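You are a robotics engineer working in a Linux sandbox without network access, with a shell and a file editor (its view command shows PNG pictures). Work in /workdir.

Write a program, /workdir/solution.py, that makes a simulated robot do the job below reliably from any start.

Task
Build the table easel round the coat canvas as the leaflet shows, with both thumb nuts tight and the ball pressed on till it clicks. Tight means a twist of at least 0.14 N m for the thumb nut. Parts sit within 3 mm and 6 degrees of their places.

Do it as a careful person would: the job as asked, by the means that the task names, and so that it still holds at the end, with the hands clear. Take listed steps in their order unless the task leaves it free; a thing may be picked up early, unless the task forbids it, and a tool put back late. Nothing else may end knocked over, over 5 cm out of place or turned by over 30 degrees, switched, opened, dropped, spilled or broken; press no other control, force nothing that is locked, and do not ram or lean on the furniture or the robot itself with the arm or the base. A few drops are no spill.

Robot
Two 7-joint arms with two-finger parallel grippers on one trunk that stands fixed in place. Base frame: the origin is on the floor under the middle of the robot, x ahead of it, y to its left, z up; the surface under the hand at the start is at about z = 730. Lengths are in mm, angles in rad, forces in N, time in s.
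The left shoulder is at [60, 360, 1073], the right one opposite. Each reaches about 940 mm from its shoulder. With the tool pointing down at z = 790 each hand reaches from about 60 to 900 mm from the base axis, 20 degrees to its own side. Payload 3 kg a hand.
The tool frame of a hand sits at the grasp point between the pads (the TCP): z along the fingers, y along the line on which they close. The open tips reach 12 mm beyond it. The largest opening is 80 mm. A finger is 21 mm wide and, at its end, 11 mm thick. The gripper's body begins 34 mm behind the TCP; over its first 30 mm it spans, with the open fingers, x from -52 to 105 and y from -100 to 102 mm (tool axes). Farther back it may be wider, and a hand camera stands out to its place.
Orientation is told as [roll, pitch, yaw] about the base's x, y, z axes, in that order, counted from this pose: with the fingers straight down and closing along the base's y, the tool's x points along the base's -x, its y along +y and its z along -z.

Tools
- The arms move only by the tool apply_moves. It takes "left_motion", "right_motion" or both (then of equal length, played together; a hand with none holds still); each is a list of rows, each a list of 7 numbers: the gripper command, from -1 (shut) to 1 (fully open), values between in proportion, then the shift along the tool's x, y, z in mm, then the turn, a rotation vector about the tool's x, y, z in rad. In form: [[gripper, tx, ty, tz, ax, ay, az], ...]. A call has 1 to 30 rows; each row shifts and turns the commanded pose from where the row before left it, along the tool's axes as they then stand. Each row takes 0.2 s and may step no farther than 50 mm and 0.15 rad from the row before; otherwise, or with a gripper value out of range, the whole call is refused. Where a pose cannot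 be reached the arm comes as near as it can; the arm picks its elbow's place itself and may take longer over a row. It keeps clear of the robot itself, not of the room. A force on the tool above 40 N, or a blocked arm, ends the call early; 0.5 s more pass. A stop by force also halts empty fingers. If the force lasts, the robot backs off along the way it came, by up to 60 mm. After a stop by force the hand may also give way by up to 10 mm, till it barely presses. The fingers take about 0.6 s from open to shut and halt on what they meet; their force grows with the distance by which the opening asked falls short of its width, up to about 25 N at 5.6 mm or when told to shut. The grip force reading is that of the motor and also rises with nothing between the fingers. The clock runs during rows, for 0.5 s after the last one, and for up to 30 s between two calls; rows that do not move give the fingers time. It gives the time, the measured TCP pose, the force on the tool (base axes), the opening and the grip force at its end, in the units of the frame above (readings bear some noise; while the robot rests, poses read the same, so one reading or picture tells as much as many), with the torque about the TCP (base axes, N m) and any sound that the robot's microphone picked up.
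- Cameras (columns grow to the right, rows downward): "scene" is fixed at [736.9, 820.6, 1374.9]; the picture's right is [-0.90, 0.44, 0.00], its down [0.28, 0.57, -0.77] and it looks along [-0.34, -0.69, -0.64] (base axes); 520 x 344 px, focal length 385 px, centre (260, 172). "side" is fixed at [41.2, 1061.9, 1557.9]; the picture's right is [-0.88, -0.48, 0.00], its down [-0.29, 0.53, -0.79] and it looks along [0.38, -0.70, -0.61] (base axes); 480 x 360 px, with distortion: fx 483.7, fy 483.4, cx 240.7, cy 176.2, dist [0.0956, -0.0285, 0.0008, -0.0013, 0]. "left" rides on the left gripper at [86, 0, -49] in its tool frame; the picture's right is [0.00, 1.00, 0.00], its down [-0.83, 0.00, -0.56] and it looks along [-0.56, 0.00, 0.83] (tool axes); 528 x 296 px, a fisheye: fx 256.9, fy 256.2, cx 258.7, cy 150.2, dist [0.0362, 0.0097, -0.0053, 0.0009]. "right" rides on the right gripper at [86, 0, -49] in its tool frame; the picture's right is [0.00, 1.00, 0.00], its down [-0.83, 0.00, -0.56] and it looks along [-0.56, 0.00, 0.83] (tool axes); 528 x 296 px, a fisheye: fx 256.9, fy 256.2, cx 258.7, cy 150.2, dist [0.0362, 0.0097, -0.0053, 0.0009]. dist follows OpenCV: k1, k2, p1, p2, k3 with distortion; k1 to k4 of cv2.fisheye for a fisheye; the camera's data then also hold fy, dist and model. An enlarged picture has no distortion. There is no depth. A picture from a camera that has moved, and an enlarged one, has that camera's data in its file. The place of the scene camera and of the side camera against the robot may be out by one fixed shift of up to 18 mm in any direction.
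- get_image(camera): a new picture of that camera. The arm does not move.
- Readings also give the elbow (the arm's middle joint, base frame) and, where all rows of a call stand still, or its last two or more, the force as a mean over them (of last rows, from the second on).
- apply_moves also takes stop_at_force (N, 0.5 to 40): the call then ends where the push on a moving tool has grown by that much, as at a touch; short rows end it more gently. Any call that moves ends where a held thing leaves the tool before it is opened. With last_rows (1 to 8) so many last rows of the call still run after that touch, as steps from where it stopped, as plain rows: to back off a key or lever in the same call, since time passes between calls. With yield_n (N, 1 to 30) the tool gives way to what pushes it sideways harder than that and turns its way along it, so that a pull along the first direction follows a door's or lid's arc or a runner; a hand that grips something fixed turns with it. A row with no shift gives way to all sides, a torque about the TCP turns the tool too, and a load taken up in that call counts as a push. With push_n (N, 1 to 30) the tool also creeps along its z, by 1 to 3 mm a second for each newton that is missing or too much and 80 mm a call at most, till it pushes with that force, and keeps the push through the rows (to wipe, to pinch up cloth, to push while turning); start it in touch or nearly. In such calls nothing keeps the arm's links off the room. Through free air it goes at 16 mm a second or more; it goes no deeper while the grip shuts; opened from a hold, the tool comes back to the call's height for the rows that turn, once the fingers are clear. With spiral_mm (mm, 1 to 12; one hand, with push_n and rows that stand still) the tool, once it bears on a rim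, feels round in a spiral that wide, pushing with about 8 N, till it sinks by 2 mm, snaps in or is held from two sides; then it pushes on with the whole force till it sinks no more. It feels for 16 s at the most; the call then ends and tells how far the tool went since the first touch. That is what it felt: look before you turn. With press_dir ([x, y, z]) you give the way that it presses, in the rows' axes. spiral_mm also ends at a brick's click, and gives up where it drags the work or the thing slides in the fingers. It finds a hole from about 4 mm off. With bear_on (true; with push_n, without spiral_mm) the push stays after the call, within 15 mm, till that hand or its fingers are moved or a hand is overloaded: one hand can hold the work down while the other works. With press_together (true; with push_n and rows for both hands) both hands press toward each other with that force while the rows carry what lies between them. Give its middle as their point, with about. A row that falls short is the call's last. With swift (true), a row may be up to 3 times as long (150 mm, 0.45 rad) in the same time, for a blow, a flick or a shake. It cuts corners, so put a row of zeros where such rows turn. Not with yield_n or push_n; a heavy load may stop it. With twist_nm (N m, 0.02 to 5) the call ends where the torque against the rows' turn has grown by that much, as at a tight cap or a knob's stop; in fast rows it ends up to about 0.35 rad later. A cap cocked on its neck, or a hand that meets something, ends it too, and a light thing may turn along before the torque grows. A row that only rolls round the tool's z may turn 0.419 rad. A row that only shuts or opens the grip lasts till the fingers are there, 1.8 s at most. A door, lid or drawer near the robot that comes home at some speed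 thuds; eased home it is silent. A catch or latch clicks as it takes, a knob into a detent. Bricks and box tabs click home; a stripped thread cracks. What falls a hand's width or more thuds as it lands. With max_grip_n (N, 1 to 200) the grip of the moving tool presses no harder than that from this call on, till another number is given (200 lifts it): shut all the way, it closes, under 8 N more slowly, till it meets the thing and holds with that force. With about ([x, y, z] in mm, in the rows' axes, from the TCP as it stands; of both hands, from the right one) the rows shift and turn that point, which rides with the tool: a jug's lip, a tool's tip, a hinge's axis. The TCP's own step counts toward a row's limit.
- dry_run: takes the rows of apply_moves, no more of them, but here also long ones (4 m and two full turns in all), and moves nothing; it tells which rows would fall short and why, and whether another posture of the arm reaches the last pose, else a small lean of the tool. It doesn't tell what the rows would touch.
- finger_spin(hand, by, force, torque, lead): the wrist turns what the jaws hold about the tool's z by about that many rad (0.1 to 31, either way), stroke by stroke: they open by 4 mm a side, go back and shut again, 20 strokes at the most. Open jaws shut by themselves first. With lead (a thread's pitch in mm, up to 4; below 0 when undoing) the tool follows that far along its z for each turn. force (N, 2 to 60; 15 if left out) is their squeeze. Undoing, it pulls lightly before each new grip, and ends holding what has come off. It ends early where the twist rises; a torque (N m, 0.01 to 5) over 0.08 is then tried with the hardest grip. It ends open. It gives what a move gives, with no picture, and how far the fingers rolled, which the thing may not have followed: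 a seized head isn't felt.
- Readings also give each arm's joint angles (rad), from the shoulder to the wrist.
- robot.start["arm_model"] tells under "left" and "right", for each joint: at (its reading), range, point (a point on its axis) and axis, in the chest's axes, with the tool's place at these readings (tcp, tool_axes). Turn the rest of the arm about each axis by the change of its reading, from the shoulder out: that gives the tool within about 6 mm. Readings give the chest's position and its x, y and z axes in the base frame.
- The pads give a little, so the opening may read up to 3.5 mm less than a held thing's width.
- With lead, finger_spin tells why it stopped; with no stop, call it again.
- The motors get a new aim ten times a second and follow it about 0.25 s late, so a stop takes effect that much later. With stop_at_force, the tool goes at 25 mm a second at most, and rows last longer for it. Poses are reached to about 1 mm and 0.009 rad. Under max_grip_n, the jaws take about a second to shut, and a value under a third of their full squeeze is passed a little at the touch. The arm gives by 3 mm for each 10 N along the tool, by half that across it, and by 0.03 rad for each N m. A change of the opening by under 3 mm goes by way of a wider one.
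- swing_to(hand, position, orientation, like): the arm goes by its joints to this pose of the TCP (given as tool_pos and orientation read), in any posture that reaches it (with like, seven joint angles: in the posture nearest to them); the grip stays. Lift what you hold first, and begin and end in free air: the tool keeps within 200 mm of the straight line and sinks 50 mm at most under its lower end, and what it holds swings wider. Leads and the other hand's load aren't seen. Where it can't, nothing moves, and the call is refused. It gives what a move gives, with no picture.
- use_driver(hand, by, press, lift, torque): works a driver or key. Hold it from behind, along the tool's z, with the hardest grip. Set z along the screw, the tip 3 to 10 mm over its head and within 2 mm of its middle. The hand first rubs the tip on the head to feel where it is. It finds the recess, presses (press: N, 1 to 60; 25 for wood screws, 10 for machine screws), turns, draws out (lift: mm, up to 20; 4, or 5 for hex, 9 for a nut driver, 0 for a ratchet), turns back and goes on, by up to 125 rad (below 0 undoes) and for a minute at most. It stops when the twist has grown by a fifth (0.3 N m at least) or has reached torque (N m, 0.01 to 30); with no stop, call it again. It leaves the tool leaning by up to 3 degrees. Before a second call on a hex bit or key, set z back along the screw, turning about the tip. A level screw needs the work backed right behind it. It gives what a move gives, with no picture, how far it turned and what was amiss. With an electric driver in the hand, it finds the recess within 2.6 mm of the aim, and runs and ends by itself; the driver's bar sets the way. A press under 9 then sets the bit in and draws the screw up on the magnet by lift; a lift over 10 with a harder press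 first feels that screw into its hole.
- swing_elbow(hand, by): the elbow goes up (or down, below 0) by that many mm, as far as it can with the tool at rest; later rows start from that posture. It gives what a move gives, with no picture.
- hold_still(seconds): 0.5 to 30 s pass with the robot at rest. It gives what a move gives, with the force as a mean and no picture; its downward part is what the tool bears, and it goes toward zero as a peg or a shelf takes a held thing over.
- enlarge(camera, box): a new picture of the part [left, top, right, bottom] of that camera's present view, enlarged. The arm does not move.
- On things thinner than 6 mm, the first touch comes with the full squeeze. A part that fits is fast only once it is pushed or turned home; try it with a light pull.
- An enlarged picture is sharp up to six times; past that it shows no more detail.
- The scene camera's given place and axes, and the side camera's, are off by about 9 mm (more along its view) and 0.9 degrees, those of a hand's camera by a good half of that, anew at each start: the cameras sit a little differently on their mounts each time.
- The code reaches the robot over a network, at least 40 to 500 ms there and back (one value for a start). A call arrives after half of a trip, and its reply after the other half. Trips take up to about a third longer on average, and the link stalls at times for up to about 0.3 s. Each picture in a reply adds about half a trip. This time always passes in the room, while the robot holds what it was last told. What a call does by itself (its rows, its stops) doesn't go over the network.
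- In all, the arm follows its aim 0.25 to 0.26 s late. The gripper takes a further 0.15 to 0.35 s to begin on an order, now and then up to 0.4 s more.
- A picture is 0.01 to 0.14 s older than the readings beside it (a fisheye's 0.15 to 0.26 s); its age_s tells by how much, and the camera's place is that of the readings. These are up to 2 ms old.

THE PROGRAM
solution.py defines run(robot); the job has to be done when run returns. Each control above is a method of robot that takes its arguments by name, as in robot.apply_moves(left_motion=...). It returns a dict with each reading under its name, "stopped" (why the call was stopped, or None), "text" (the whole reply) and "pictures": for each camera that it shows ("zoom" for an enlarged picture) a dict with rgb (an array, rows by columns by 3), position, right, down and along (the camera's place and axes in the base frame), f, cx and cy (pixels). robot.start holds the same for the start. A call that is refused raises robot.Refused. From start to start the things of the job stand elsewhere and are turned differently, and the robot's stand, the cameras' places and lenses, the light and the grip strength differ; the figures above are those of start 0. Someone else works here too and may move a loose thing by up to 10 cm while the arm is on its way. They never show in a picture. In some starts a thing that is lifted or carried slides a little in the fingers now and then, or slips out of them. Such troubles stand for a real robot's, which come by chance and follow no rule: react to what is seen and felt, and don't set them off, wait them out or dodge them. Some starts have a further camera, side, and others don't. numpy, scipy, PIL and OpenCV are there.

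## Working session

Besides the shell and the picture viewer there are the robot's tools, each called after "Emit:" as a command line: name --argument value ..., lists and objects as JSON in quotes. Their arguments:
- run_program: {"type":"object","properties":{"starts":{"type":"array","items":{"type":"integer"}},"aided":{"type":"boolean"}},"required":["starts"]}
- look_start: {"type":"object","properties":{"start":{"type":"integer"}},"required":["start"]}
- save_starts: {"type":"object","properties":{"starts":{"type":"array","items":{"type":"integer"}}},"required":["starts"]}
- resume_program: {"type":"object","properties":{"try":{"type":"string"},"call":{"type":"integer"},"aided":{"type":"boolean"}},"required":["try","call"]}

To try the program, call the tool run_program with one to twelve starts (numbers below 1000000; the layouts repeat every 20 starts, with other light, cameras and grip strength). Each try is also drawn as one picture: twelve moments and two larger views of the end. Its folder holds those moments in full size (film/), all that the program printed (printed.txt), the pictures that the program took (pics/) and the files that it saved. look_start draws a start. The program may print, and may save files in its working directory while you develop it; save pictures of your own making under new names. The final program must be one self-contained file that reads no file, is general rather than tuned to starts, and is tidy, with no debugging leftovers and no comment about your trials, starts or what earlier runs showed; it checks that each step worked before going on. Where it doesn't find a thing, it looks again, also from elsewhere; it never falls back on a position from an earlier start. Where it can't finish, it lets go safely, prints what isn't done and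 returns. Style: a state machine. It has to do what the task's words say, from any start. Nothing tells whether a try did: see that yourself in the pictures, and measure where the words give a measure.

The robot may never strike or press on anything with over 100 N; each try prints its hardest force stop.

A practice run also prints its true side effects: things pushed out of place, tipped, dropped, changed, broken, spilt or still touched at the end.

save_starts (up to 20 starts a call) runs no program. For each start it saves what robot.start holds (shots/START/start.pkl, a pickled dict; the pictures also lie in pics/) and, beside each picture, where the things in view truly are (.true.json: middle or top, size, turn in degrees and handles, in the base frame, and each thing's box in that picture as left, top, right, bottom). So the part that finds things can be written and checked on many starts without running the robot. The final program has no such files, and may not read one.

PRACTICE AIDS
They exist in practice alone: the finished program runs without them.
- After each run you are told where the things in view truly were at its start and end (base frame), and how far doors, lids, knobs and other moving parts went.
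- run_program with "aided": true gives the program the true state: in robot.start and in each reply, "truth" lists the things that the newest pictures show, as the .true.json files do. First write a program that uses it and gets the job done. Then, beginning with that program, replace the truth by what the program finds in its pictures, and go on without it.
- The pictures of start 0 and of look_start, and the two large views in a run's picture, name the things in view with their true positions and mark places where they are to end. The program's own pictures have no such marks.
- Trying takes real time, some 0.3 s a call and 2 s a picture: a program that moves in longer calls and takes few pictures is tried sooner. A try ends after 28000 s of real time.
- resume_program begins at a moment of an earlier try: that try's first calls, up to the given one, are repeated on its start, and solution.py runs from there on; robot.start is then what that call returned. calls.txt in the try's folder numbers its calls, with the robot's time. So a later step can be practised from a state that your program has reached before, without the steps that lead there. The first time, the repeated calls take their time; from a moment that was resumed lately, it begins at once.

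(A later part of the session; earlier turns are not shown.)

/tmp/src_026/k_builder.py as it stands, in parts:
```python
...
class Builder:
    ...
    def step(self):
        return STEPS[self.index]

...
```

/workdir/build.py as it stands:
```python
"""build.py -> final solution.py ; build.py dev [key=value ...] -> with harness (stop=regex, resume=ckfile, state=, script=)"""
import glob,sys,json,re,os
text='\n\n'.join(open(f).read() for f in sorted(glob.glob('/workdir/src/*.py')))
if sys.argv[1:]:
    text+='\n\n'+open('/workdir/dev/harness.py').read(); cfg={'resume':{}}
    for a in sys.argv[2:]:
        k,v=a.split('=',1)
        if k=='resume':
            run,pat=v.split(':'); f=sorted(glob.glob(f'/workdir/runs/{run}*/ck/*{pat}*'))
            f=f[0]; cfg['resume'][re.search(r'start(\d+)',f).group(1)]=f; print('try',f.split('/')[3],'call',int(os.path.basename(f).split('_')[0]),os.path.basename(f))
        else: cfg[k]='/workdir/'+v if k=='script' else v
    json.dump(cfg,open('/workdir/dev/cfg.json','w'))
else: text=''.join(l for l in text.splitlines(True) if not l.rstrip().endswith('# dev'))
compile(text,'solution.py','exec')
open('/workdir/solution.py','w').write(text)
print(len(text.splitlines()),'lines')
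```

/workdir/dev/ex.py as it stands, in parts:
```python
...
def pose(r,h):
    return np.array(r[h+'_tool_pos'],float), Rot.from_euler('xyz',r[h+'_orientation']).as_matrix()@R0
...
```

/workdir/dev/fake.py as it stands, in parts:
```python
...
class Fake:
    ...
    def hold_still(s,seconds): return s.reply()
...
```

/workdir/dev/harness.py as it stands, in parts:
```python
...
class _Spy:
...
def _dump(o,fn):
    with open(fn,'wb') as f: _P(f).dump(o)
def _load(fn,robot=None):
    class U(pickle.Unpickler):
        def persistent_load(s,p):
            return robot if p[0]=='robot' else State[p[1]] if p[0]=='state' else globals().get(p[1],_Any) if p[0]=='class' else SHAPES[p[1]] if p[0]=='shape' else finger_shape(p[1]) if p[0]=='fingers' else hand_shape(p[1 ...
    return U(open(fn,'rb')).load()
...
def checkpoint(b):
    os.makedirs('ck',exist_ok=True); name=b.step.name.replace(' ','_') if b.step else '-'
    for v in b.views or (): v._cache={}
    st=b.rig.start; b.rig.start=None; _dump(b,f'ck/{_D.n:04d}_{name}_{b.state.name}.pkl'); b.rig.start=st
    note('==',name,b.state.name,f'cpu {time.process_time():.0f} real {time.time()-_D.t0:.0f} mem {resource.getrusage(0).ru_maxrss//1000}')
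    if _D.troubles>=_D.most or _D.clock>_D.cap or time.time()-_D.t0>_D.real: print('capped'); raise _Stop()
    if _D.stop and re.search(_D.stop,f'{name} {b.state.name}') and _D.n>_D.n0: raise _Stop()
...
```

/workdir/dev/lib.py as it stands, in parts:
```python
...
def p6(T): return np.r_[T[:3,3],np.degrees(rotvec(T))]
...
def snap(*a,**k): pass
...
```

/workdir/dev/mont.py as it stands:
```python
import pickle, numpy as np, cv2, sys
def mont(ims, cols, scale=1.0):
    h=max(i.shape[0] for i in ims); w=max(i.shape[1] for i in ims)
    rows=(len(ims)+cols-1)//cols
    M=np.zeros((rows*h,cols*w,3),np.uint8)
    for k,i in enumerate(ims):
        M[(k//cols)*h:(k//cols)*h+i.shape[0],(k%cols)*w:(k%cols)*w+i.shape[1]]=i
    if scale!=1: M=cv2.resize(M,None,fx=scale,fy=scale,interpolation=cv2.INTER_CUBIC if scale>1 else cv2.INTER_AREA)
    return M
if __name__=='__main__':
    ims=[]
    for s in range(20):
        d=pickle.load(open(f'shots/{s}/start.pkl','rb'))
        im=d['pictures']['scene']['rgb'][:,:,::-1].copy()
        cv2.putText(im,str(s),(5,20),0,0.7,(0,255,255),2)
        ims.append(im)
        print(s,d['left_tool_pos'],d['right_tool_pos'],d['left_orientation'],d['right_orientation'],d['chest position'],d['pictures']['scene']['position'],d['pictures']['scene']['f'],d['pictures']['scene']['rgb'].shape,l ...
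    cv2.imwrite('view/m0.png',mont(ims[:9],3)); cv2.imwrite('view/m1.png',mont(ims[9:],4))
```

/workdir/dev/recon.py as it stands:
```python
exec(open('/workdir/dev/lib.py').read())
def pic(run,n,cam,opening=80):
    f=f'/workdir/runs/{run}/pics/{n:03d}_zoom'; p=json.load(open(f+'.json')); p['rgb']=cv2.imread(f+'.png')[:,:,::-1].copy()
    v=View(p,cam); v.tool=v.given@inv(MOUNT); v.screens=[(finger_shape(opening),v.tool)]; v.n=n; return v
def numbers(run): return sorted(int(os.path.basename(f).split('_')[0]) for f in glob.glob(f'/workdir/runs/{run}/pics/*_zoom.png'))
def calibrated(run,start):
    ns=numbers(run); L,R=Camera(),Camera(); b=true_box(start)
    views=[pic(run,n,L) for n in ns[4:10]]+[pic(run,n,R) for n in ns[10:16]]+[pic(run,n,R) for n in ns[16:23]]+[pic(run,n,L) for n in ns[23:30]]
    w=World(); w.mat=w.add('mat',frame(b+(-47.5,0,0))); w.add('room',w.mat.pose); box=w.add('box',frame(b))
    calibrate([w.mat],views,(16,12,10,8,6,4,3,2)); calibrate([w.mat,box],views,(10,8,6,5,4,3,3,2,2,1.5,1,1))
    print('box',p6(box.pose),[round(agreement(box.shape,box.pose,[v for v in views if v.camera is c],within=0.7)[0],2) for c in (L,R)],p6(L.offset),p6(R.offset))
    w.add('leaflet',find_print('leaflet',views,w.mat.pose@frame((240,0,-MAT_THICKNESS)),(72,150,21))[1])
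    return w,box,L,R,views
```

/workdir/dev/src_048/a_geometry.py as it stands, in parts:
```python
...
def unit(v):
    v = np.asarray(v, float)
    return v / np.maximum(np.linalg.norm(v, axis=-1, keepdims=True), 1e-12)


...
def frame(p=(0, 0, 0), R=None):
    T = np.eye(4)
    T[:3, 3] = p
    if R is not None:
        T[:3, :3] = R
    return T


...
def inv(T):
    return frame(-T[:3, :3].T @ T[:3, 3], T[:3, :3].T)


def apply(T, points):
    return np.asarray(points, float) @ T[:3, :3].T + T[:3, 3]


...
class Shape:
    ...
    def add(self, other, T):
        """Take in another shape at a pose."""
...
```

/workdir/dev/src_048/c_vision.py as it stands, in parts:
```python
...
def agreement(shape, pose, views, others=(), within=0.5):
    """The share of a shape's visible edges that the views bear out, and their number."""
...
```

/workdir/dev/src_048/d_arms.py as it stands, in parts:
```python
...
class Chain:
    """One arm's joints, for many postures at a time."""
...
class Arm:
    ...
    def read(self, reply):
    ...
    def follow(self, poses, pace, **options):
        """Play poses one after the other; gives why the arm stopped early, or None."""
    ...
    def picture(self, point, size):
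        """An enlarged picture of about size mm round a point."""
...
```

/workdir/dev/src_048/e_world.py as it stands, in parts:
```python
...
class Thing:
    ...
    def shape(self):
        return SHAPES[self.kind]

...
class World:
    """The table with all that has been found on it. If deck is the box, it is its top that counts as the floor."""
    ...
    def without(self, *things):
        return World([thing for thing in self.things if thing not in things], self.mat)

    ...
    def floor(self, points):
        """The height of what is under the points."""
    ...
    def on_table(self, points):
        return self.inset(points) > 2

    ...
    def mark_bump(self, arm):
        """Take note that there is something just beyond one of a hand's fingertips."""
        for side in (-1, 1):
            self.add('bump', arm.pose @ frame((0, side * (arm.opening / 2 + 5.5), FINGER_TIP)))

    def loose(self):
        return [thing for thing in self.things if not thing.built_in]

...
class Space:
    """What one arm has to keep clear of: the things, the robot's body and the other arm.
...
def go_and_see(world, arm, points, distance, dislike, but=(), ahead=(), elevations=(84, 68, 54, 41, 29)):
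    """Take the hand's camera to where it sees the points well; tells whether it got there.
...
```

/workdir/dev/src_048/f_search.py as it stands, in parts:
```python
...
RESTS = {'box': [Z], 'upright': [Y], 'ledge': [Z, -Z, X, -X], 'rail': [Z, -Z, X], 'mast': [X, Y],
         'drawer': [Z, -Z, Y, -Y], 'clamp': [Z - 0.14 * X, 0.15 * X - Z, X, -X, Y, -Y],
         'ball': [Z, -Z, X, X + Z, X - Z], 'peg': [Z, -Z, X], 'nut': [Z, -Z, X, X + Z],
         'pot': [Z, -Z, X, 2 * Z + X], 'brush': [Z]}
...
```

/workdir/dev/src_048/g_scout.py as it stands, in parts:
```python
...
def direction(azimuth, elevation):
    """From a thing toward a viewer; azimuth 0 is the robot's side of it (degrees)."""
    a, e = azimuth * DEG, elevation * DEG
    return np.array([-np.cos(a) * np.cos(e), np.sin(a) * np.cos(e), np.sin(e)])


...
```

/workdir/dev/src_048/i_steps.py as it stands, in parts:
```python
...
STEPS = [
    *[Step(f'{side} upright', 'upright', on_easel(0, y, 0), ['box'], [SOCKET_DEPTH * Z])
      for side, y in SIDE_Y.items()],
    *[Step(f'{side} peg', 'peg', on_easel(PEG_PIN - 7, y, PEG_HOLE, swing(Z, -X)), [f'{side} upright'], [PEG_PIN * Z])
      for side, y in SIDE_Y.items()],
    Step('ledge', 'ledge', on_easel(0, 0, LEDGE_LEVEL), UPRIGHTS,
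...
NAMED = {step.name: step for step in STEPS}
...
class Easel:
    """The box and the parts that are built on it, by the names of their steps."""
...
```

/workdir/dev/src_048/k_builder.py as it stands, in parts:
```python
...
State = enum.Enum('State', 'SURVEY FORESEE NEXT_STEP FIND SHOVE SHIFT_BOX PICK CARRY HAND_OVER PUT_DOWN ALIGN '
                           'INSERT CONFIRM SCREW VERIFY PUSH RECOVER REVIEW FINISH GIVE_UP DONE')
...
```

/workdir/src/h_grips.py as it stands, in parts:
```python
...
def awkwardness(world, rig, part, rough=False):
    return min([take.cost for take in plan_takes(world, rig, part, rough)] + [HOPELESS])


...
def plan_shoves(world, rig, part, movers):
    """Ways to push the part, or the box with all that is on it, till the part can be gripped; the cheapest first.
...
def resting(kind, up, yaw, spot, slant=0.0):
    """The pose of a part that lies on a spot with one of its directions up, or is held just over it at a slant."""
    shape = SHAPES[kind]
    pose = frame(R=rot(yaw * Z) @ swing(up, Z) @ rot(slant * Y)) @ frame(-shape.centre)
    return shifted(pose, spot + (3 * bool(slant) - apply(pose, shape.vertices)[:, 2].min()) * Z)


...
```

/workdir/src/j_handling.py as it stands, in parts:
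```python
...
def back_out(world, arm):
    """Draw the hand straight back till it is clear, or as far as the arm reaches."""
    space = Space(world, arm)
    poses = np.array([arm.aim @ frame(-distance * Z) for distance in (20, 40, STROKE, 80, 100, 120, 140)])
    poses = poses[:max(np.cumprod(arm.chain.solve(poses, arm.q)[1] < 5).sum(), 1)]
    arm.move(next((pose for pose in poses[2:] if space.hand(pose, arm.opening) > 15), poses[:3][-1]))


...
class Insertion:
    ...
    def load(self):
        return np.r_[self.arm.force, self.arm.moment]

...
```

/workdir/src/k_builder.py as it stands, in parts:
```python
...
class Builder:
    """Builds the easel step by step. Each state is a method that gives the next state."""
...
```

```bash
cd /workdir && cat > dev/mk135.py <<'E'
exec(open('/workdir/dev/recon.py').read())
import types
run='048_start135'
w0,box,L,R,sv=calibrated(run,135)
T,=pickle.load(open('/workdir/dev/w135.pkl','rb'))
spy=_Spy(types.SimpleNamespace(Refused=Exception,start=pickle.load(open('/workdir/shots/15/start.pkl','rb'))))
b=Builder(spy); w=b.world
for k,P,bi in T: w.add(k,P).built_in=bi
w.mat=w.things[0]; box=next(t for t in w.things if t.kind=='box'); b.scout.box=box; b.scout.sweeps=2; b.easel=Easel(w,box); b.box_shifted=True
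built=[t for t in w.things if t.kind in('upright','peg')]
for s,t in zip(STEPS[:4],built): b.easel.parts[s.name]=t
b.rig.arms[0].camera=L; b.rig.arms[1].camera=R
b.step=NAMED['ledge']; b.part=next(t for t in w.things if t.kind=='ledge'); b.arm=b.rig.arms[0]; b.state=State.FIND; b.rig.start=None
os.makedirs(f'/workdir/runs/{run}/ck',exist_ok=True); _dump(b,f'/workdir/runs/{run}/ck/0666_ledge_FIND.pkl')
E
cat > dev/s135.py <<'E'
rig=b.rig; st=rig.robot.start; rig.start=st
r=rig.robot.hold_still(seconds=0.6)
for a in rig.arms:
    a.chain=Chain(st['arm_model'][a.side],frame(st['chest position'],np.array(st['chest axes']).T)) if 'arm_model' in st else a.chain
    a.read(r); a.aim=a.pose; a.grip=float(np.clip(a.opening/40-1,-1,1))
arm=rig.arms[0]; print('pose',p6(arm.pose),arm.opening,arm.q)
v=arm.picture(b.part.centre,200); sh=agreement(b.part.shape,b.part.pose,[v],(),1.5); print('ledge seen',sh); snap('here',[v],[(b.part.shape,b.part.pose)])
if sh[0]>0.4:
    tool=arm.pose@frame(60*Z)
    s=arm.follow([tool@frame(-22*Z)],5,stop_at_force=5); print('first',s,p6(inv(tool)@arm.pose),arm.force,arm.moment)
    s=arm.follow([tool],2.5,stop_at_force=5); print('second',s,p6(inv(tool)@arm.pose),arm.force,arm.moment,arm.q)
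    for c in ('scene','side'):
        try:
            p=rig.robot.get_image(camera=c)['pictures'][c]; cv2.imwrite(f'at_{c}.png',p['rgb'][:,:,::-1])
        except Exception as e: print(c,e)
    o=rig.arms[1]
    if go_and_see(b.world,o,np.array([tool[:3,3]+(0,-40,20)]*2),330,lambda d:3*np.linalg.norm(d-direction(-100,25),axis=1),[b.part],(),(54,41,29,17)):
        cv2.imwrite('at_other.png',o.picture(tool[:3,3]+(0,-20,60),330).rgb[::-1,::-1,::-1])
    b.world.mark_bump(arm); back_out(b.world,arm)
    b.run(); checkpoint(b)
E
cat > dev/mc.py <<'E'
exec(open('/workdir/dev/lib.py').read())
note=lambda *a:None
rng=np.random.default_rng(int(sys.argv[1])); t0=time.time(); out=open(f'/workdir/dev/mc_{sys.argv[1]}.txt','w')
cks=[f for f in glob.glob('/workdir/runs/047*/ck/*_PICK.pkl') if 'canvas' not in f and '_-_' not in f]
n=0
while time.time()-t0<float(sys.argv[2]):
    f=cks[rng.integers(len(cks))]; b=_load(f); w=b.world; part=b.part; box=b.easel.box; kind=part.kind
    if kind!=b.step.kind: continue
    sp=Space(w,b.rig.arms[0],but=[part],alone=True); others=World([t for t in w.things if t is not part and t.kind not in('mat',)],w.mat)
    tree=cKDTree(apply(box.pose,box.shape.cloud))
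    for _ in range(500):
        up=RESTS[kind][rng.integers(len(RESTS[kind]))] if rng.uniform()<0.5 else RESTS[kind][0]
        if kind=='peg' and rng.uniform()<0.9: up=X
        spot=box.pose[:3,3]+(*rng.uniform(-170,170,2),0); spot[2]=w.floor(spot)
        P=resting(kind,unit(up),rng.uniform(0,6.28),spot); pts=apply(P,part.shape.cloud)
        loc=apply(inv(box.pose),pts)
        if ((np.abs(loc[:,0])<78)&(np.abs(loc[:,1])<91)).any() or not w.on_table(pts).all(): continue
        if tree.query(pts)[0].min()<25 and sp.tree.query(pts)[0].min()>2: break
    else: continue
    part.pose=P; t=time.time(); n+=1
    a=awkwardness(w,b.rig,part); res='take'; c=a
    if a>9:
        r=awkwardness(w,b.rig,part,True); res,c='rough',r
        if r>9:
            s=[o.cost for o in plan_shoves(w,b.rig,part,[part])][:1] or [99]; res,c='shove',s[0]
            if s[0]>12:
                s2=[o.cost for o in plan_shoves(w,b.rig,part,list(b.easel.parts.values()))][:1] or [99]
                w2=w.without(*[x for x in w.loose() if x is not part])
                s3=min([o.cost for o in plan_shoves(w2,b.rig,part,[part])][:1]+[awkwardness(w2,b.rig,part,True)])
                res,c=('box' if s2[0]<27 else 'clear' if s3<27 else 'shove' if s[0]<27 else 'rough' if r<27 else 'NONE'),(round(r,1),round(s[0],1),round(s2[0],1),round(s3,1))
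    print(kind,res,c if isinstance(c,tuple) else round(c,1),f.split('/')[3][-3:],os.path.basename(f)[:4],'box',box.pose[:2,3].round(),'at',(part.centre-box.pose[:3,3]).round(),'rv',p6(P)[3:].round(),round(time.time()-t),file=out,flush=True)
    if res=='NONE': _dump(b,f'/workdir/dev/mc_{sys.argv[1]}_{n}.pkl')
E
export OPENBLAS_NUM_THREADS=1; python3 dev/mk135.py && (nohup python3 dev/mc.py 1 780 > dev/mc1.log 2>&1 &) ; python3 build.py dev most=12 cap=3800 real=900 resume=048_start135:0666 script=dev/s135.py 'stop=head_rail FIND'
```

```text
box [737.58 130.15 738.7    0.     0.     0.15] [np.float64(0.9), np.float64(0.9)] [ 1.02  3.95  5.58 -0.19 -0.21 -0.12] [-0.76 -0.68  0.2  -0.21  0.66  0.67]
try 048_start135 call 666 0666_ledge_FIND.pkl
3588 lines
```

Emit:
resume_program --try "048_start135" --call 666

```text
start 135: the program ran to its end; ended at 1655 s after 11 calls; force stops 0; side effects: none; picture: runs/049_start135/film.png
truly, at the start (base frame, mm): easel upright middle [565.0, 367.0, 753.0], turned 109.0 degrees; brass peg middle [749.0, -228.0, 739.0], turned -125.0 degrees; easel upright middle [617.0, 367.0, 753.0], turned 109.0 degrees; brass peg middle [849.0, 41.0, 745.0], turned 29.0 degrees; easel ledge middle [686.0, 354.0, 746.0], turned 75.0 degrees; head rail middle [778.0, 456.0, 747.0], turned -1.0 degrees; easel mast middle [825.0, 366.0, 755.0], turned 156.0 degrees; coat canvas middle [820.0, -145.0, 813.0], turned -90.0 degrees; canvas clamp middle [799.0, -1.0, 750.0], turned -15.0 degrees; pencil drawer middle [547.0, 2.0, 749.0], turned -1.0 degrees; blue water pot middle [636.0, -232.0, 750.0], turned -41.0 degrees; short red brush middle [743.0, -95.0, 751.0], turned -180.0 degrees; thumb nut middle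 [525.0, -191.0, 745.0], turned -133.0 degrees; thumb nut middle [559.0, -277.0, 737.0], turned 116.0 degrees; ball finial middle [689.0, -14.0, 750.0], turned -107.0 degrees; easel work mat middle [690.0, 130.0, 744.0], turned -90.0 degrees
truly, at the end (base frame, mm): easel upright middle [741.0, 180.0, 861.0], turned -90.0 degrees; brass peg middle [553.0, -124.0, 745.0], turned -45.0 degrees; easel upright middle [741.0, 80.0, 861.0], turned -90.0 degrees; brass peg middle [644.0, -129.0, 745.0], turned 44.0 degrees; easel ledge middle [757.0, 255.0, 746.0], turned 0.0 degrees; head rail middle [778.0, 456.0, 747.0], turned -1.0 degrees; easel mast middle [825.0, 366.0, 755.0], turned 117.0 degrees; coat canvas middle [641.0, -485.0, 805.0], turned -118.0 degrees; canvas clamp middle [799.0, 0.0, 750.0], turned -15.0 degrees; pencil drawer middle [547.0, 2.0, 749.0], turned -1.0 degrees; blue water pot middle [636.0, -232.0, 749.0], turned -41.0 degrees; short red brush middle [743.0, -95.0, 751.0], turned -180.0 degrees; thumb nut middle [525.0, -191.0, 745.0], turned -133.0 degrees; thumb nut middle [559.0, -277.0, 737.0], turned 116.0 degrees; ball finial middle [689.0, -14.0, 750.0], turned -107.0 degrees; easel box middle [701.0, 130.0, 770.0], turned -90.0 degrees
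pose [ 812.4   253.1   814.7  -179.12    2.83   15.8 ] 66.9 [ 0.12  1.2   0.05  0.79 -0.03  1.33 -3.03]
ledge seen (np.float64(0.6953713556006663), 326)
first None [ -0.16   0.47 -21.5   -0.04  -0.04   0.1 ] [-0.1  0.5 -0.1] [0.01 0.03 0.  ]
second stopped in row 9 (left hand): the arm was blocked (forearm on something outside); the commanded pose is now the measured one [  4.46   2.24 -19.78  -0.44   1.34   0.11] [-0.7 -0.3 -0.1] [ 0.   -0.03 -0.02] [ 0.11  1.22  0.06  0.86 -0.04  1.22 -3.02]
capped
stopped as asked
```

```bash
cd /workdir; ls; cat dev/mc_1.txt | tail -40; ls runs/049_start135; wc -l src/*.py; ps aux | grep python | head
```

```text
build.py
dev
pics
runs
shots
solution.py
src
start0
view
upright shove 1.3 130 0126 box [687.  80.] at [ -71. -117.    7.] rv [86. 31. 31.] 8
ledge take 1.1 132 0355 box [537.  30.] at [-116.  -97.   25.] rv [-18. -89. -18.] 1
pot take 0.1 123 0951 box [637. 131.] at [ -32. -118.   15.] rv [ -0.  -0. -96.] 3
nut take 0.3 133 0594 box [638. -20.] at [-112.    5.   12.] rv [ 48. -80.  48.] 1
upright take 2.9 123 0139 box [637. 130.] at [-114.  -13.    7.] rv [  6. 125. 125.] 1
peg take 1.3 123 0216 box [637. 130.] at [ 63. 132.   6.] rv [-86. -57. -86.] 1
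peg rough 6.7 123 0216 box [637. 130.] at [ 111. -101.    6.] rv [ 12. -89.  12.] 3
clamp take 1.9 132 0854 box [537.  30.] at [-124.   56.    8.] rv [   8.    5. -110.] 0
ball take 0.4 130 0958 box [688.  81.] at [ -51. -108.   12.] rv [-144. -108.   -0.] 1
ledge take 1.0 129 0332 box [539. -21.] at [ 33. 156.  25.] rv [ 106.   36. -106.] 1
ledge take 1.1 129 0332 box [539. -21.] at [-151.   97.    8.] rv [ 0.  0. 35.] 1
upright NONE (30.0, np.float64(30.0), np.float64(30.0), 30.0) 123 0139 box [637. 130.] at [103.  13.   7.] rv [90.  2.  2.] 26
pot take 0.1 123 0951 box [637. 131.] at [-103.  -67.   15.] rv [ 0.  0. 91.] 3
peg box (30.0, 99, np.float64(0.8), 30.0) 124 0185 box [687.  80.] at [-94. -55.   6.] rv [ 61. -74.  61.] 38
peg take 1.3 133 0292 box [637. -20.] at [-13. 105.   6.] rv [  2. -90.   2.] 1
ball take 1.1 123 0831 box [637. 130.] at [  21. -110.   12.] rv [  0.   0. 126.] 1
peg take 2.1 133 0212 box [637. -20.] at [-69. 107.   6.] rv [-108.  -33. -108.] 1
mast take 2.0 132 0752 box [537.  30.] at [-131. -115.    5.] rv [ 14. -89.  14.] 0
nut take 0.7 131 0538 box [687.  80.] at [ 21. 124.   6.] rv [ -0.  -0. -94.] 1
nut NONE (30.0, 99, np.float64(31.7), 30.0) 126 0509 box [688.  80.] at [ 97. -78.   7.] rv [0. 0. 5.] 13
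nut take 2.0 124 0407 box [687.  80.] at [-101.  -42.    7.] rv [ -60. -170.   -0.] 1
drawer take 3.8 126 1028 box [688.  81.] at [-133.   41.   11.] rv [ 0.  0. 76.] 0
rail take 0.8 130 0429 box [687.  80.] at [ -89. -130.    9.] rv [ 0.  0. 25.] 1
nut take 0.7 132 0496 box [537.  30.] at [-23. 123.   7.] rv [ 0.  0. -8.] 1
ball take 1.2 131 0974 box [687.  80.] at [  62. -108.   11.] rv [ 0.  0. 56.] 1
upright take 1.1 130 0174 box [687.  80.] at [ -78. -147.    7.] rv [89. 15. 15.] 1
drawer take 2.6 129 0977 box [538. -20.] at [-132.  -23.   11.] rv [ -0.  -0. -95.] 1
nut take 0.7 130 0620 box [687.  80.] at [  49. -121.    7.] rv [ 0.  0. 39.] 1
ledge take 2.2 124 0301 box [687.  80.] at [ -62. -140.    8.] rv [  0.   0. 101.] 1
upright take 1.1 126 0176 box [688.  80.] at [-149.  115.    7.] rv [86. 32. 32.] 1
upright take 1.4 132 0142 box [537.  30.] at [-154.  -90.    7.] rv [ 82. -44. -44.] 0
upright shove 2.2 127 0092 box [688. 130.] at [-96.  16.   7.] rv [ 10. 122. 122.] 11
upright take 4.1 123 0139 box [637. 130.] at [-120.   -5.    7.] rv [  20. -117. -117.] 1
ball take 1.9 131 0974 box [687.  80.] at [  76. -122.   11.] rv [ 0.  0. 22.] 1
brush take 2.0 130 1200 box [687.  81.] at [ -97. -121.    5.] rv [  0.   0. -84.] 0
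clamp take 0.4 129 0872 box [538. -20.] at [ -59. -133.   14.] rv [ 140. -104.   10.] 0
brush take 2.2 127 1045 box [688. 130.] at [ 81. 119.   5.] rv [  0.   0. 114.] 0
pot take 0.2 133 0994 box [638. -20.] at [ -18. -117.   15.] rv [  0.   0. -43.] 2
pot take 0.1 124 0983 box [687.  80.] at [-48. 112.  15.] rv [  0.   0. 169.] 3
upright shove 2.3 129 0145 box [538. -20.] at [  6. 125.   7.] rv [ 60. -82. -82.] 9
at_other.png
at_scene.png
at_side.png
calls.txt
ck
film
film.png
log.txt
pics
printed.txt
replies.txt
snap
solution.py
   240 src/a_geometry.py
   158 src/b_parts.py
   330 src/c_vision.py
   312 src/d_arms.py
   378 src/e_world.py
   381 src/f_search.py
   281 src/g_scout.py
   433 src/h_grips.py
   158 src/i_steps.py
   267 src/j_handling.py
   540 src/k_builder.py
  3478 total
agent    11620  0.0  0.0   4320  2648 ?        S    04:57   0:00 grep python
```

```bash
cd /workdir; cat src/d_arms.py
```

```text
# ---------------------------------------------------------------------------
# The arms: their reach, their outline, and their commands
# ---------------------------------------------------------------------------

SIDES = ('left', 'right')
TOOL_DOWN = np.diag([-1.0, 1.0, -1.0])
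MOUNT = frame((86.2, 0, -48.6), tool_frame((0, 0, 0), (-0.5636, 0, 0.8260), (-0.8260, 0, -0.5636))[:3, :3])
LENS = (257.0, np.array([258.7, 150.2]), np.array([528, 296]))    # focal length, centre, size
FINGER_TIP, FINGER_HALF = 12.0, 10.5


class Trouble(Exception):
    """A step did not work out."""


class Bump(Trouble):
    """The fingers met something that they were to pass."""


class Refusal(Trouble):
    """The robot would not carry out a command."""


@functools.lru_cache(maxsize=None)
def hand_boxes(opening):
    """The hand as boxes in tool axes: middles and half sizes. The first eight are the fingers."""
    spans = [((-FINGER_HALF, FINGER_HALF), sorted((side * opening / 2, side * (opening / 2 + thickness))), z)
             for side in (-1, 1)
             for thickness, z in ((12.5, (5, FINGER_TIP)), (16.5, (-4, 5)), (20.5, (-14, -4)), (26, (-36, -14)))]
    spans += [((-32, 30.5), (-101, 102), (-112, -34)), ((-44, 44), (-92, 92), (-152, -110)),     # body and wrist
              ((-52, -30), (-27, 27), (-83, -45)), ((-47, -30), (-55, 55), (-83, -43)),
              ((-41, -30), (-90, 90), (-83, -41))]
    spans += [(x, (-half, half), z) for x, half, z in (                                           # the camera
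        ((30, 40), 6, (-100, -70)), ((30, 45), 11, (-112, -81)), ((40, 62), 6, (-93, -76)), ((62, 80), 11, (-88, -68)),
        ((84, 97), 14, (-84, -50)), ((73, 103), 14, (-82, -59)), ((74, 109), 14, (-76, -67)))]
    spans = np.array(spans, float)
    return spans.mean(2), (spans[..., 1] - spans[..., 0]) / 2


def box_corners(middles, halves):
    signs = np.array(list(itertools.product((-1, 1), repeat=3)))
    return middles[:, None] + signs * halves[:, None]


def box_distance(points, middles, halves):
    """Each point's distance from the nearest of the boxes; below 0 inside."""
    points, middles, halves = (np.asarray(a.T, np.float32, 'C') for a in (points, middles, halves))
    out = np.abs(points[:, None] - middles[..., None]) - halves[..., None]
    return (np.sqrt((np.maximum(out, 0) ** 2).sum(0)) + np.minimum(out.max(0), 0)).min(0)


@functools.lru_cache(maxsize=None)
def hand_shape(opening):
    shape = Shape()
    for corners in box_corners(*hand_boxes(opening)):
        shape.solid(corners)
    return shape.done(spacing=7.0)


@functools.lru_cache(maxsize=None)
def finger_shape(opening):
    """The fingers, a little enlarged, as they screen the hand's own camera."""
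    shape = Shape()
    middles, halves = hand_boxes(opening)
    for corners in box_corners(middles[:8], halves[:8] + (0, 1, 0)):
        shape.solid(corners)
    return shape.done(spacing=30.0)


class Chain:
    """One arm's joints, for many postures at a time."""

    def __init__(self, model, chest):
        self.at = np.array(model['at'])
        self.low, self.high = np.array(model['range']).T
        self.middle = (self.low + self.high) / 2
        self.points = apply(chest, model['point'])
        self.axes = unit(model['axis']) @ chest[:3, :3].T
        self.tool = chest @ frame(model['tcp'], np.array(model['tool_axes']).T)
        self.skews = np.array([np.cross(np.eye(3), a) for a in self.axes])

    def forward(self, q):
        """Tool poses, and the points and axes of the joints."""
        q = np.atleast_2d(q) - self.at
        R, t = np.tile(np.eye(3), (len(q), 1, 1)), np.zeros((len(q), 3))
        points, axes = [], []
        for angle, point, axis, K in zip(q.T, self.points, self.axes, self.skews):
            points.append(R @ point + t)
            axes.append(R @ axis)
            R = R @ (np.eye(3) + np.sin(angle)[:, None, None] * K
                     + (1 - np.cos(angle))[:, None, None] * (K @ K))
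            t = points[-1] - R @ point
        T = np.tile(np.eye(4), (len(q), 1, 1))
        T[:, :3, :3], T[:, :3, 3] = R @ self.tool[:3, :3], R @ self.tool[:3, 3] + t
        return T, np.stack(points, 1), np.stack(axes, 1)

    def _guess(self, targets):
        """An elbow-up posture that faces each target, with the hand rolled to suit."""
        q = np.tile([0, 0.1, 0, 1.9, 0, 1.1, -0.8], (len(targets), 1))
        out = targets[:, :3, 3] - 200 * targets[:, :3, 2] - self.points[0]
        q[:, 0] = np.arctan2(out[:, 1], out[:, 0]) * np.sign(self.axes[0, 2])
        T, _, axes = self.forward(q)
        D = T[:, :3, :3].transpose(0, 2, 1) @ targets[:, :3, :3]
        roll = np.arctan2(D[:, 1, 0] - D[:, 0, 1], D[:, 0, 0] + D[:, 1, 1])
        q[:, 6] += roll * np.sign((axes[:, 6] * T[:, :3, 2]).sum(1))
        q[:, 6] -= 2 * np.pi * np.round((q[:, 6] - self.middle[6]) / (2 * np.pi))
        return q

    def solve(self, targets, start=None):
        """Joint angles for the poses, and how much strain each means (inf: out of reach)."""
        targets = np.reshape(targets, (-1, 4, 4))
        q = self._guess(targets) if start is None else np.array(np.broadcast_to(start, (len(targets), 7)))
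        half, size, busy = self.high - self.middle - 0.03, np.ones(len(q)), np.arange(len(q))
        for i in range(40):
            now = np.clip(q[busy], self.middle - half, self.middle + half)
            T, points, axes = self.forward(now)
            error = np.hstack([(targets[busy, :3, 3] - T[:, :3, 3]) / 300, Rotation.from_matrix(
                targets[busy, :3, :3] @ T[:, :3, :3].transpose(0, 2, 1)).as_rotvec()])
            q[busy], size[busy] = now, np.linalg.norm(error, axis=1)
            outward = (now - self.middle) / half
            J = np.concatenate([np.cross(axes, T[:, None, :3, 3] - points) / 300, axes], 2)
            pull = -(0.15 * now * [0, 0, 1, 0, 0.15, 0, 0] + 0.3 * outward ** 15) * (i < 28)
            wanted = error / np.maximum(1, size[busy] / 0.4)[:, None] - np.einsum('nji,nj->ni', J, pull)
            free = J * (1.02 - outward ** 24)[..., None]            # a joint near its end is spared
            damped = free.transpose(0, 2, 1) @ J + 0.002 * np.eye(6)
            going = (i < 39) & ((i < 16) | (size[busy] > 5e-4))
            q[busy[going]] += (pull + (free @ np.linalg.solve(damped, wanted[..., None]))[..., 0])[going]
            busy = busy[going]
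            if not len(busy):
                break
        room = np.minimum(q - self.low, self.high - q)
        strain = ((np.maximum(0, 1 - room / 0.35) ** 2).sum(1) * 3 + 0.25 * q[:, 2] ** 2 + 0.08 * q[:, 4] ** 2
                  + 6 * np.maximum(0, 0.95 - q[:, 3]) ** 2 + 40 * np.maximum(0, 0.75 - q[:, 3]) ** 2
                  + 2 * np.maximum(0, 0.35 - q[:, 5]) ** 2)
        return q, np.where(size < 2e-3, strain, np.inf)

    def pieces(self, q):
        """The arm up to the hand as rods: their ends and radii."""
        T, points, _ = self.forward(q)
        shoulder, bend, elbow, wrist, last = points[0, [1, 2, 3, 4, 6]]
        back = T[0, :3, 2]
        return [(shoulder, bend, 75), (elbow, wrist, 62), (wrist, last - 112 * back, 52),
                (last - 112 * back, last - 45 * back, 47)]

    def links(self, q):
        """Balls that cover those rods: middles and radii."""
        pieces = list(zip(self.pieces(q), (5, 10, 4, 4)))
        return (np.vstack([np.linspace(a, b, n) for (a, b, _), n in pieces]),
                np.concatenate([np.full(n, r) for (_, _, r), n in pieces]))


class Arm:
    """One arm with its gripper and camera."""

    def __init__(self, rig, side):
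        self.rig, self.side = rig, side
        self.outward = Y if side == 'left' else -Y
        self.chain = Chain(rig.start['arm_model'][side],
                           frame(rig.start['chest position'], np.array(rig.start['chest axes']).T))
        self.camera = Camera()
        self.held, self.grasp = None, None    # the part in the fingers, and the tool's pose in its axes
        self.width = 0.0                      # of the part, where it is held
        self.snags = []                       # tool poses that have led to trouble in the present step
        self.read(rig.start)
        self.aim = self.pose                  # the commanded pose
        self.grip = 1.0

    def read(self, reply):
        R = Rotation.from_euler('xyz', reply[self.side + '_orientation']).as_matrix() @ TOOL_DOWN
        self.pose = frame(reply[self.side + '_tool_pos'], R)
        self.q = np.array(reply[self.side + '_joint angles'])
        self.force, self.moment = np.array(reply[self.side + '_ft_force']), np.array(reply[self.side + '_moment'])
        self.opening = reply[self.side + '_opening']
        if self.held:
            self.held.pose = self.pose @ inv(self.grasp)

    def rows(self, poses, pace):
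        rows, last = [], self.aim
        for pose in poses:
            distance, angle = gap(last, pose)
            n, first = int(np.ceil(max(distance / pace, angle / min(0.008 * pace, 0.14), 1e-6))), last
            for i in range(n):
                following = between(first, pose, (i + 1) / n)
                step, last = inv(last) @ following, following
                rows.append([self.grip, *map(float, step[:3, 3]), *map(float, rotvec(step))])
        return rows

    def send(self, rows, **options):
        """Play rows, and keep track of the commanded pose."""
        reply = self.rig.call('apply_moves', **{self.side + '_motion': rows}, **options)
        start, stopped = self.aim, reply['stopped']
        for row in rows:
            self.aim = self.aim @ frame(row[1:4], rot(row[4:]))
        if stopped and "row's line" in stopped:
            line, gone = (np.r_[T[:3, 3], 200 * rotvec(T)] for T in (inv(start) @ self.aim, inv(start) @ self.pose))
            self.aim = between(start, self.aim, gone @ line / (line @ line + 1e-9))
        elif stopped:
            self.aim = self.pose
        self.check_hold()
        return reply

    def follow(self, poses, pace, **options):
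        """Play poses one after the other; gives why the arm stopped early, or None."""
        rows = self.rows(poses, pace)
        for i in range(0, len(rows), 30):
            stopped = self.send(rows[i:i + 30], **options)['stopped']
            if stopped:
                return stopped
        return None

    def move(self, *poses, pace=8.0):
        """Go along straight lines through free air."""
        stopped = self.follow(poses, pace)
        distance, angle = gap(self.pose, self.aim)
        if stopped:
            self.aim = self.pose
            raise Trouble(f'the {self.side} arm was stopped: {stopped}')
        if distance > 8 or angle > 0.05:
            self.aim = self.pose
            raise Refusal(f'the {self.side} arm fell short')

    def feel(self, pose, force, pace=5.0):
        """Go slowly and straight to a pose; tells whether a push of that force ended it first."""
        return bool(self.follow([pose], pace, stop_at_force=force))

    def trim(self):
        """Take some of the miss of a free move for a lasting one, which the next moves make up for."""
        self.aim = between(self.aim, self.pose, 0.35)

    def swing(self, pose, posture):
        """Go through free air by the joints, so that the elbow ends where it is meant to."""
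        angles = Rotation.from_matrix(pose[:3, :3] @ TOOL_DOWN).as_euler('xyz')
        reply = self.rig.call('swing_to', hand=self.side, position=pose[:3, 3].tolist(),
                              orientation=angles.tolist(), like=posture.tolist())
        self.aim = pose
        if reply['stopped'] or gap(self.pose, pose)[0] > 6:
            self.aim = self.pose
            self.check_hold()
            raise Trouble(f'the {self.side} arm was stopped: {reply["stopped"]}')
        self.check_hold()

    def ease(self, pose):
        """Make a very small move by the joints, which ends truer than one by rows."""
        try:
            self.swing(pose, self.q)
        except Refusal:
            self.move(pose, pace=2)

    def check_hold(self):
        if self.held and self.opening < max(self.width - 7, 1):
            kind, self.held = self.held.kind, None
            raise Trouble(f'the {kind} slipped out of the fingers')

    def set_opening(self, width, **options):
        self.grip = float(np.clip(width / 40 - 1, -1, 1))
        self.send([[self.grip, 0, 0, 0, 0, 0, 0]], **options)

    def outline(self):
        """The hand and the arm, as they screen the other hand's camera."""
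        rods, ball = Shape(), unit([v for v in itertools.product((-1, 0, 1), repeat=3) if any(v)])
        for a, b, radius in self.chain.pieces(self.q):
            rods.solid(np.vstack([a + radius * ball, b + radius * ball]))
        return [(hand_shape(round(self.opening)), self.pose), (rods.done(300.0), np.eye(4))]

    def picture(self, point, size):
        """An enlarged picture of about size mm round a point."""
        self.rig.come_to_rest()
        focal, centre, frame_size = LENS
        q = apply(inv(self.pose @ MOUNT @ self.camera.offset), point)
        off = max(np.hypot(q[0], q[1]), 1e-6)
        angle = np.arctan2(off, q[2])
        middle = centre + focal * angle * (1 + 0.036 * angle ** 2) * q[:2] / off
        half = float(np.clip(focal * np.arctan(size / 2 / np.linalg.norm(q)), 30, 147))
        middle = np.clip(middle, half, frame_size - half)
        box = [int(v) for v in (*(middle - half), *(middle + half))]
        picture = self.rig.robot.enlarge(camera=self.side, box=box)['pictures']['zoom']
        view = View(picture, self.camera)
        self.pose = view.given @ inv(MOUNT)
        if self.held:
            self.held.pose = self.pose @ inv(self.grasp)
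        view.screens = [(finger_shape(round(self.opening)), self.pose), *self.rig.other(self).outline()]
        return view


class Rig:
    """Both arms, kept up to date with each reply of the robot."""

    def __init__(self, robot):
        self.robot, self.start = robot, robot.start
        self.arms = [Arm(self, side) for side in SIDES]
        self.resting = True
        self.clicked = False                  # a click has been heard since this was last cleared

    def other(self, arm):
        return self.arms[arm is self.arms[0]]

    def call(self, tool, **arguments):
        try:
            reply = getattr(self.robot, tool)(**arguments)
        except self.robot.Refused as refusal:
            raise Refusal(f'{tool} was refused: {refusal}') from None
        for arm in self.arms:
            arm.read(reply)
        self.resting = tool == 'hold_still'
        self.clicked |= any(line.startswith('heard') and ('click' in line or 'snap' in line)
                            for line in reply['text'].splitlines())
        return reply

    def come_to_rest(self):
        """Pictures are older than their readings, so the arms must have stood for a moment."""
        if not self.resting:
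            self.call('hold_still', seconds=0.6)
```

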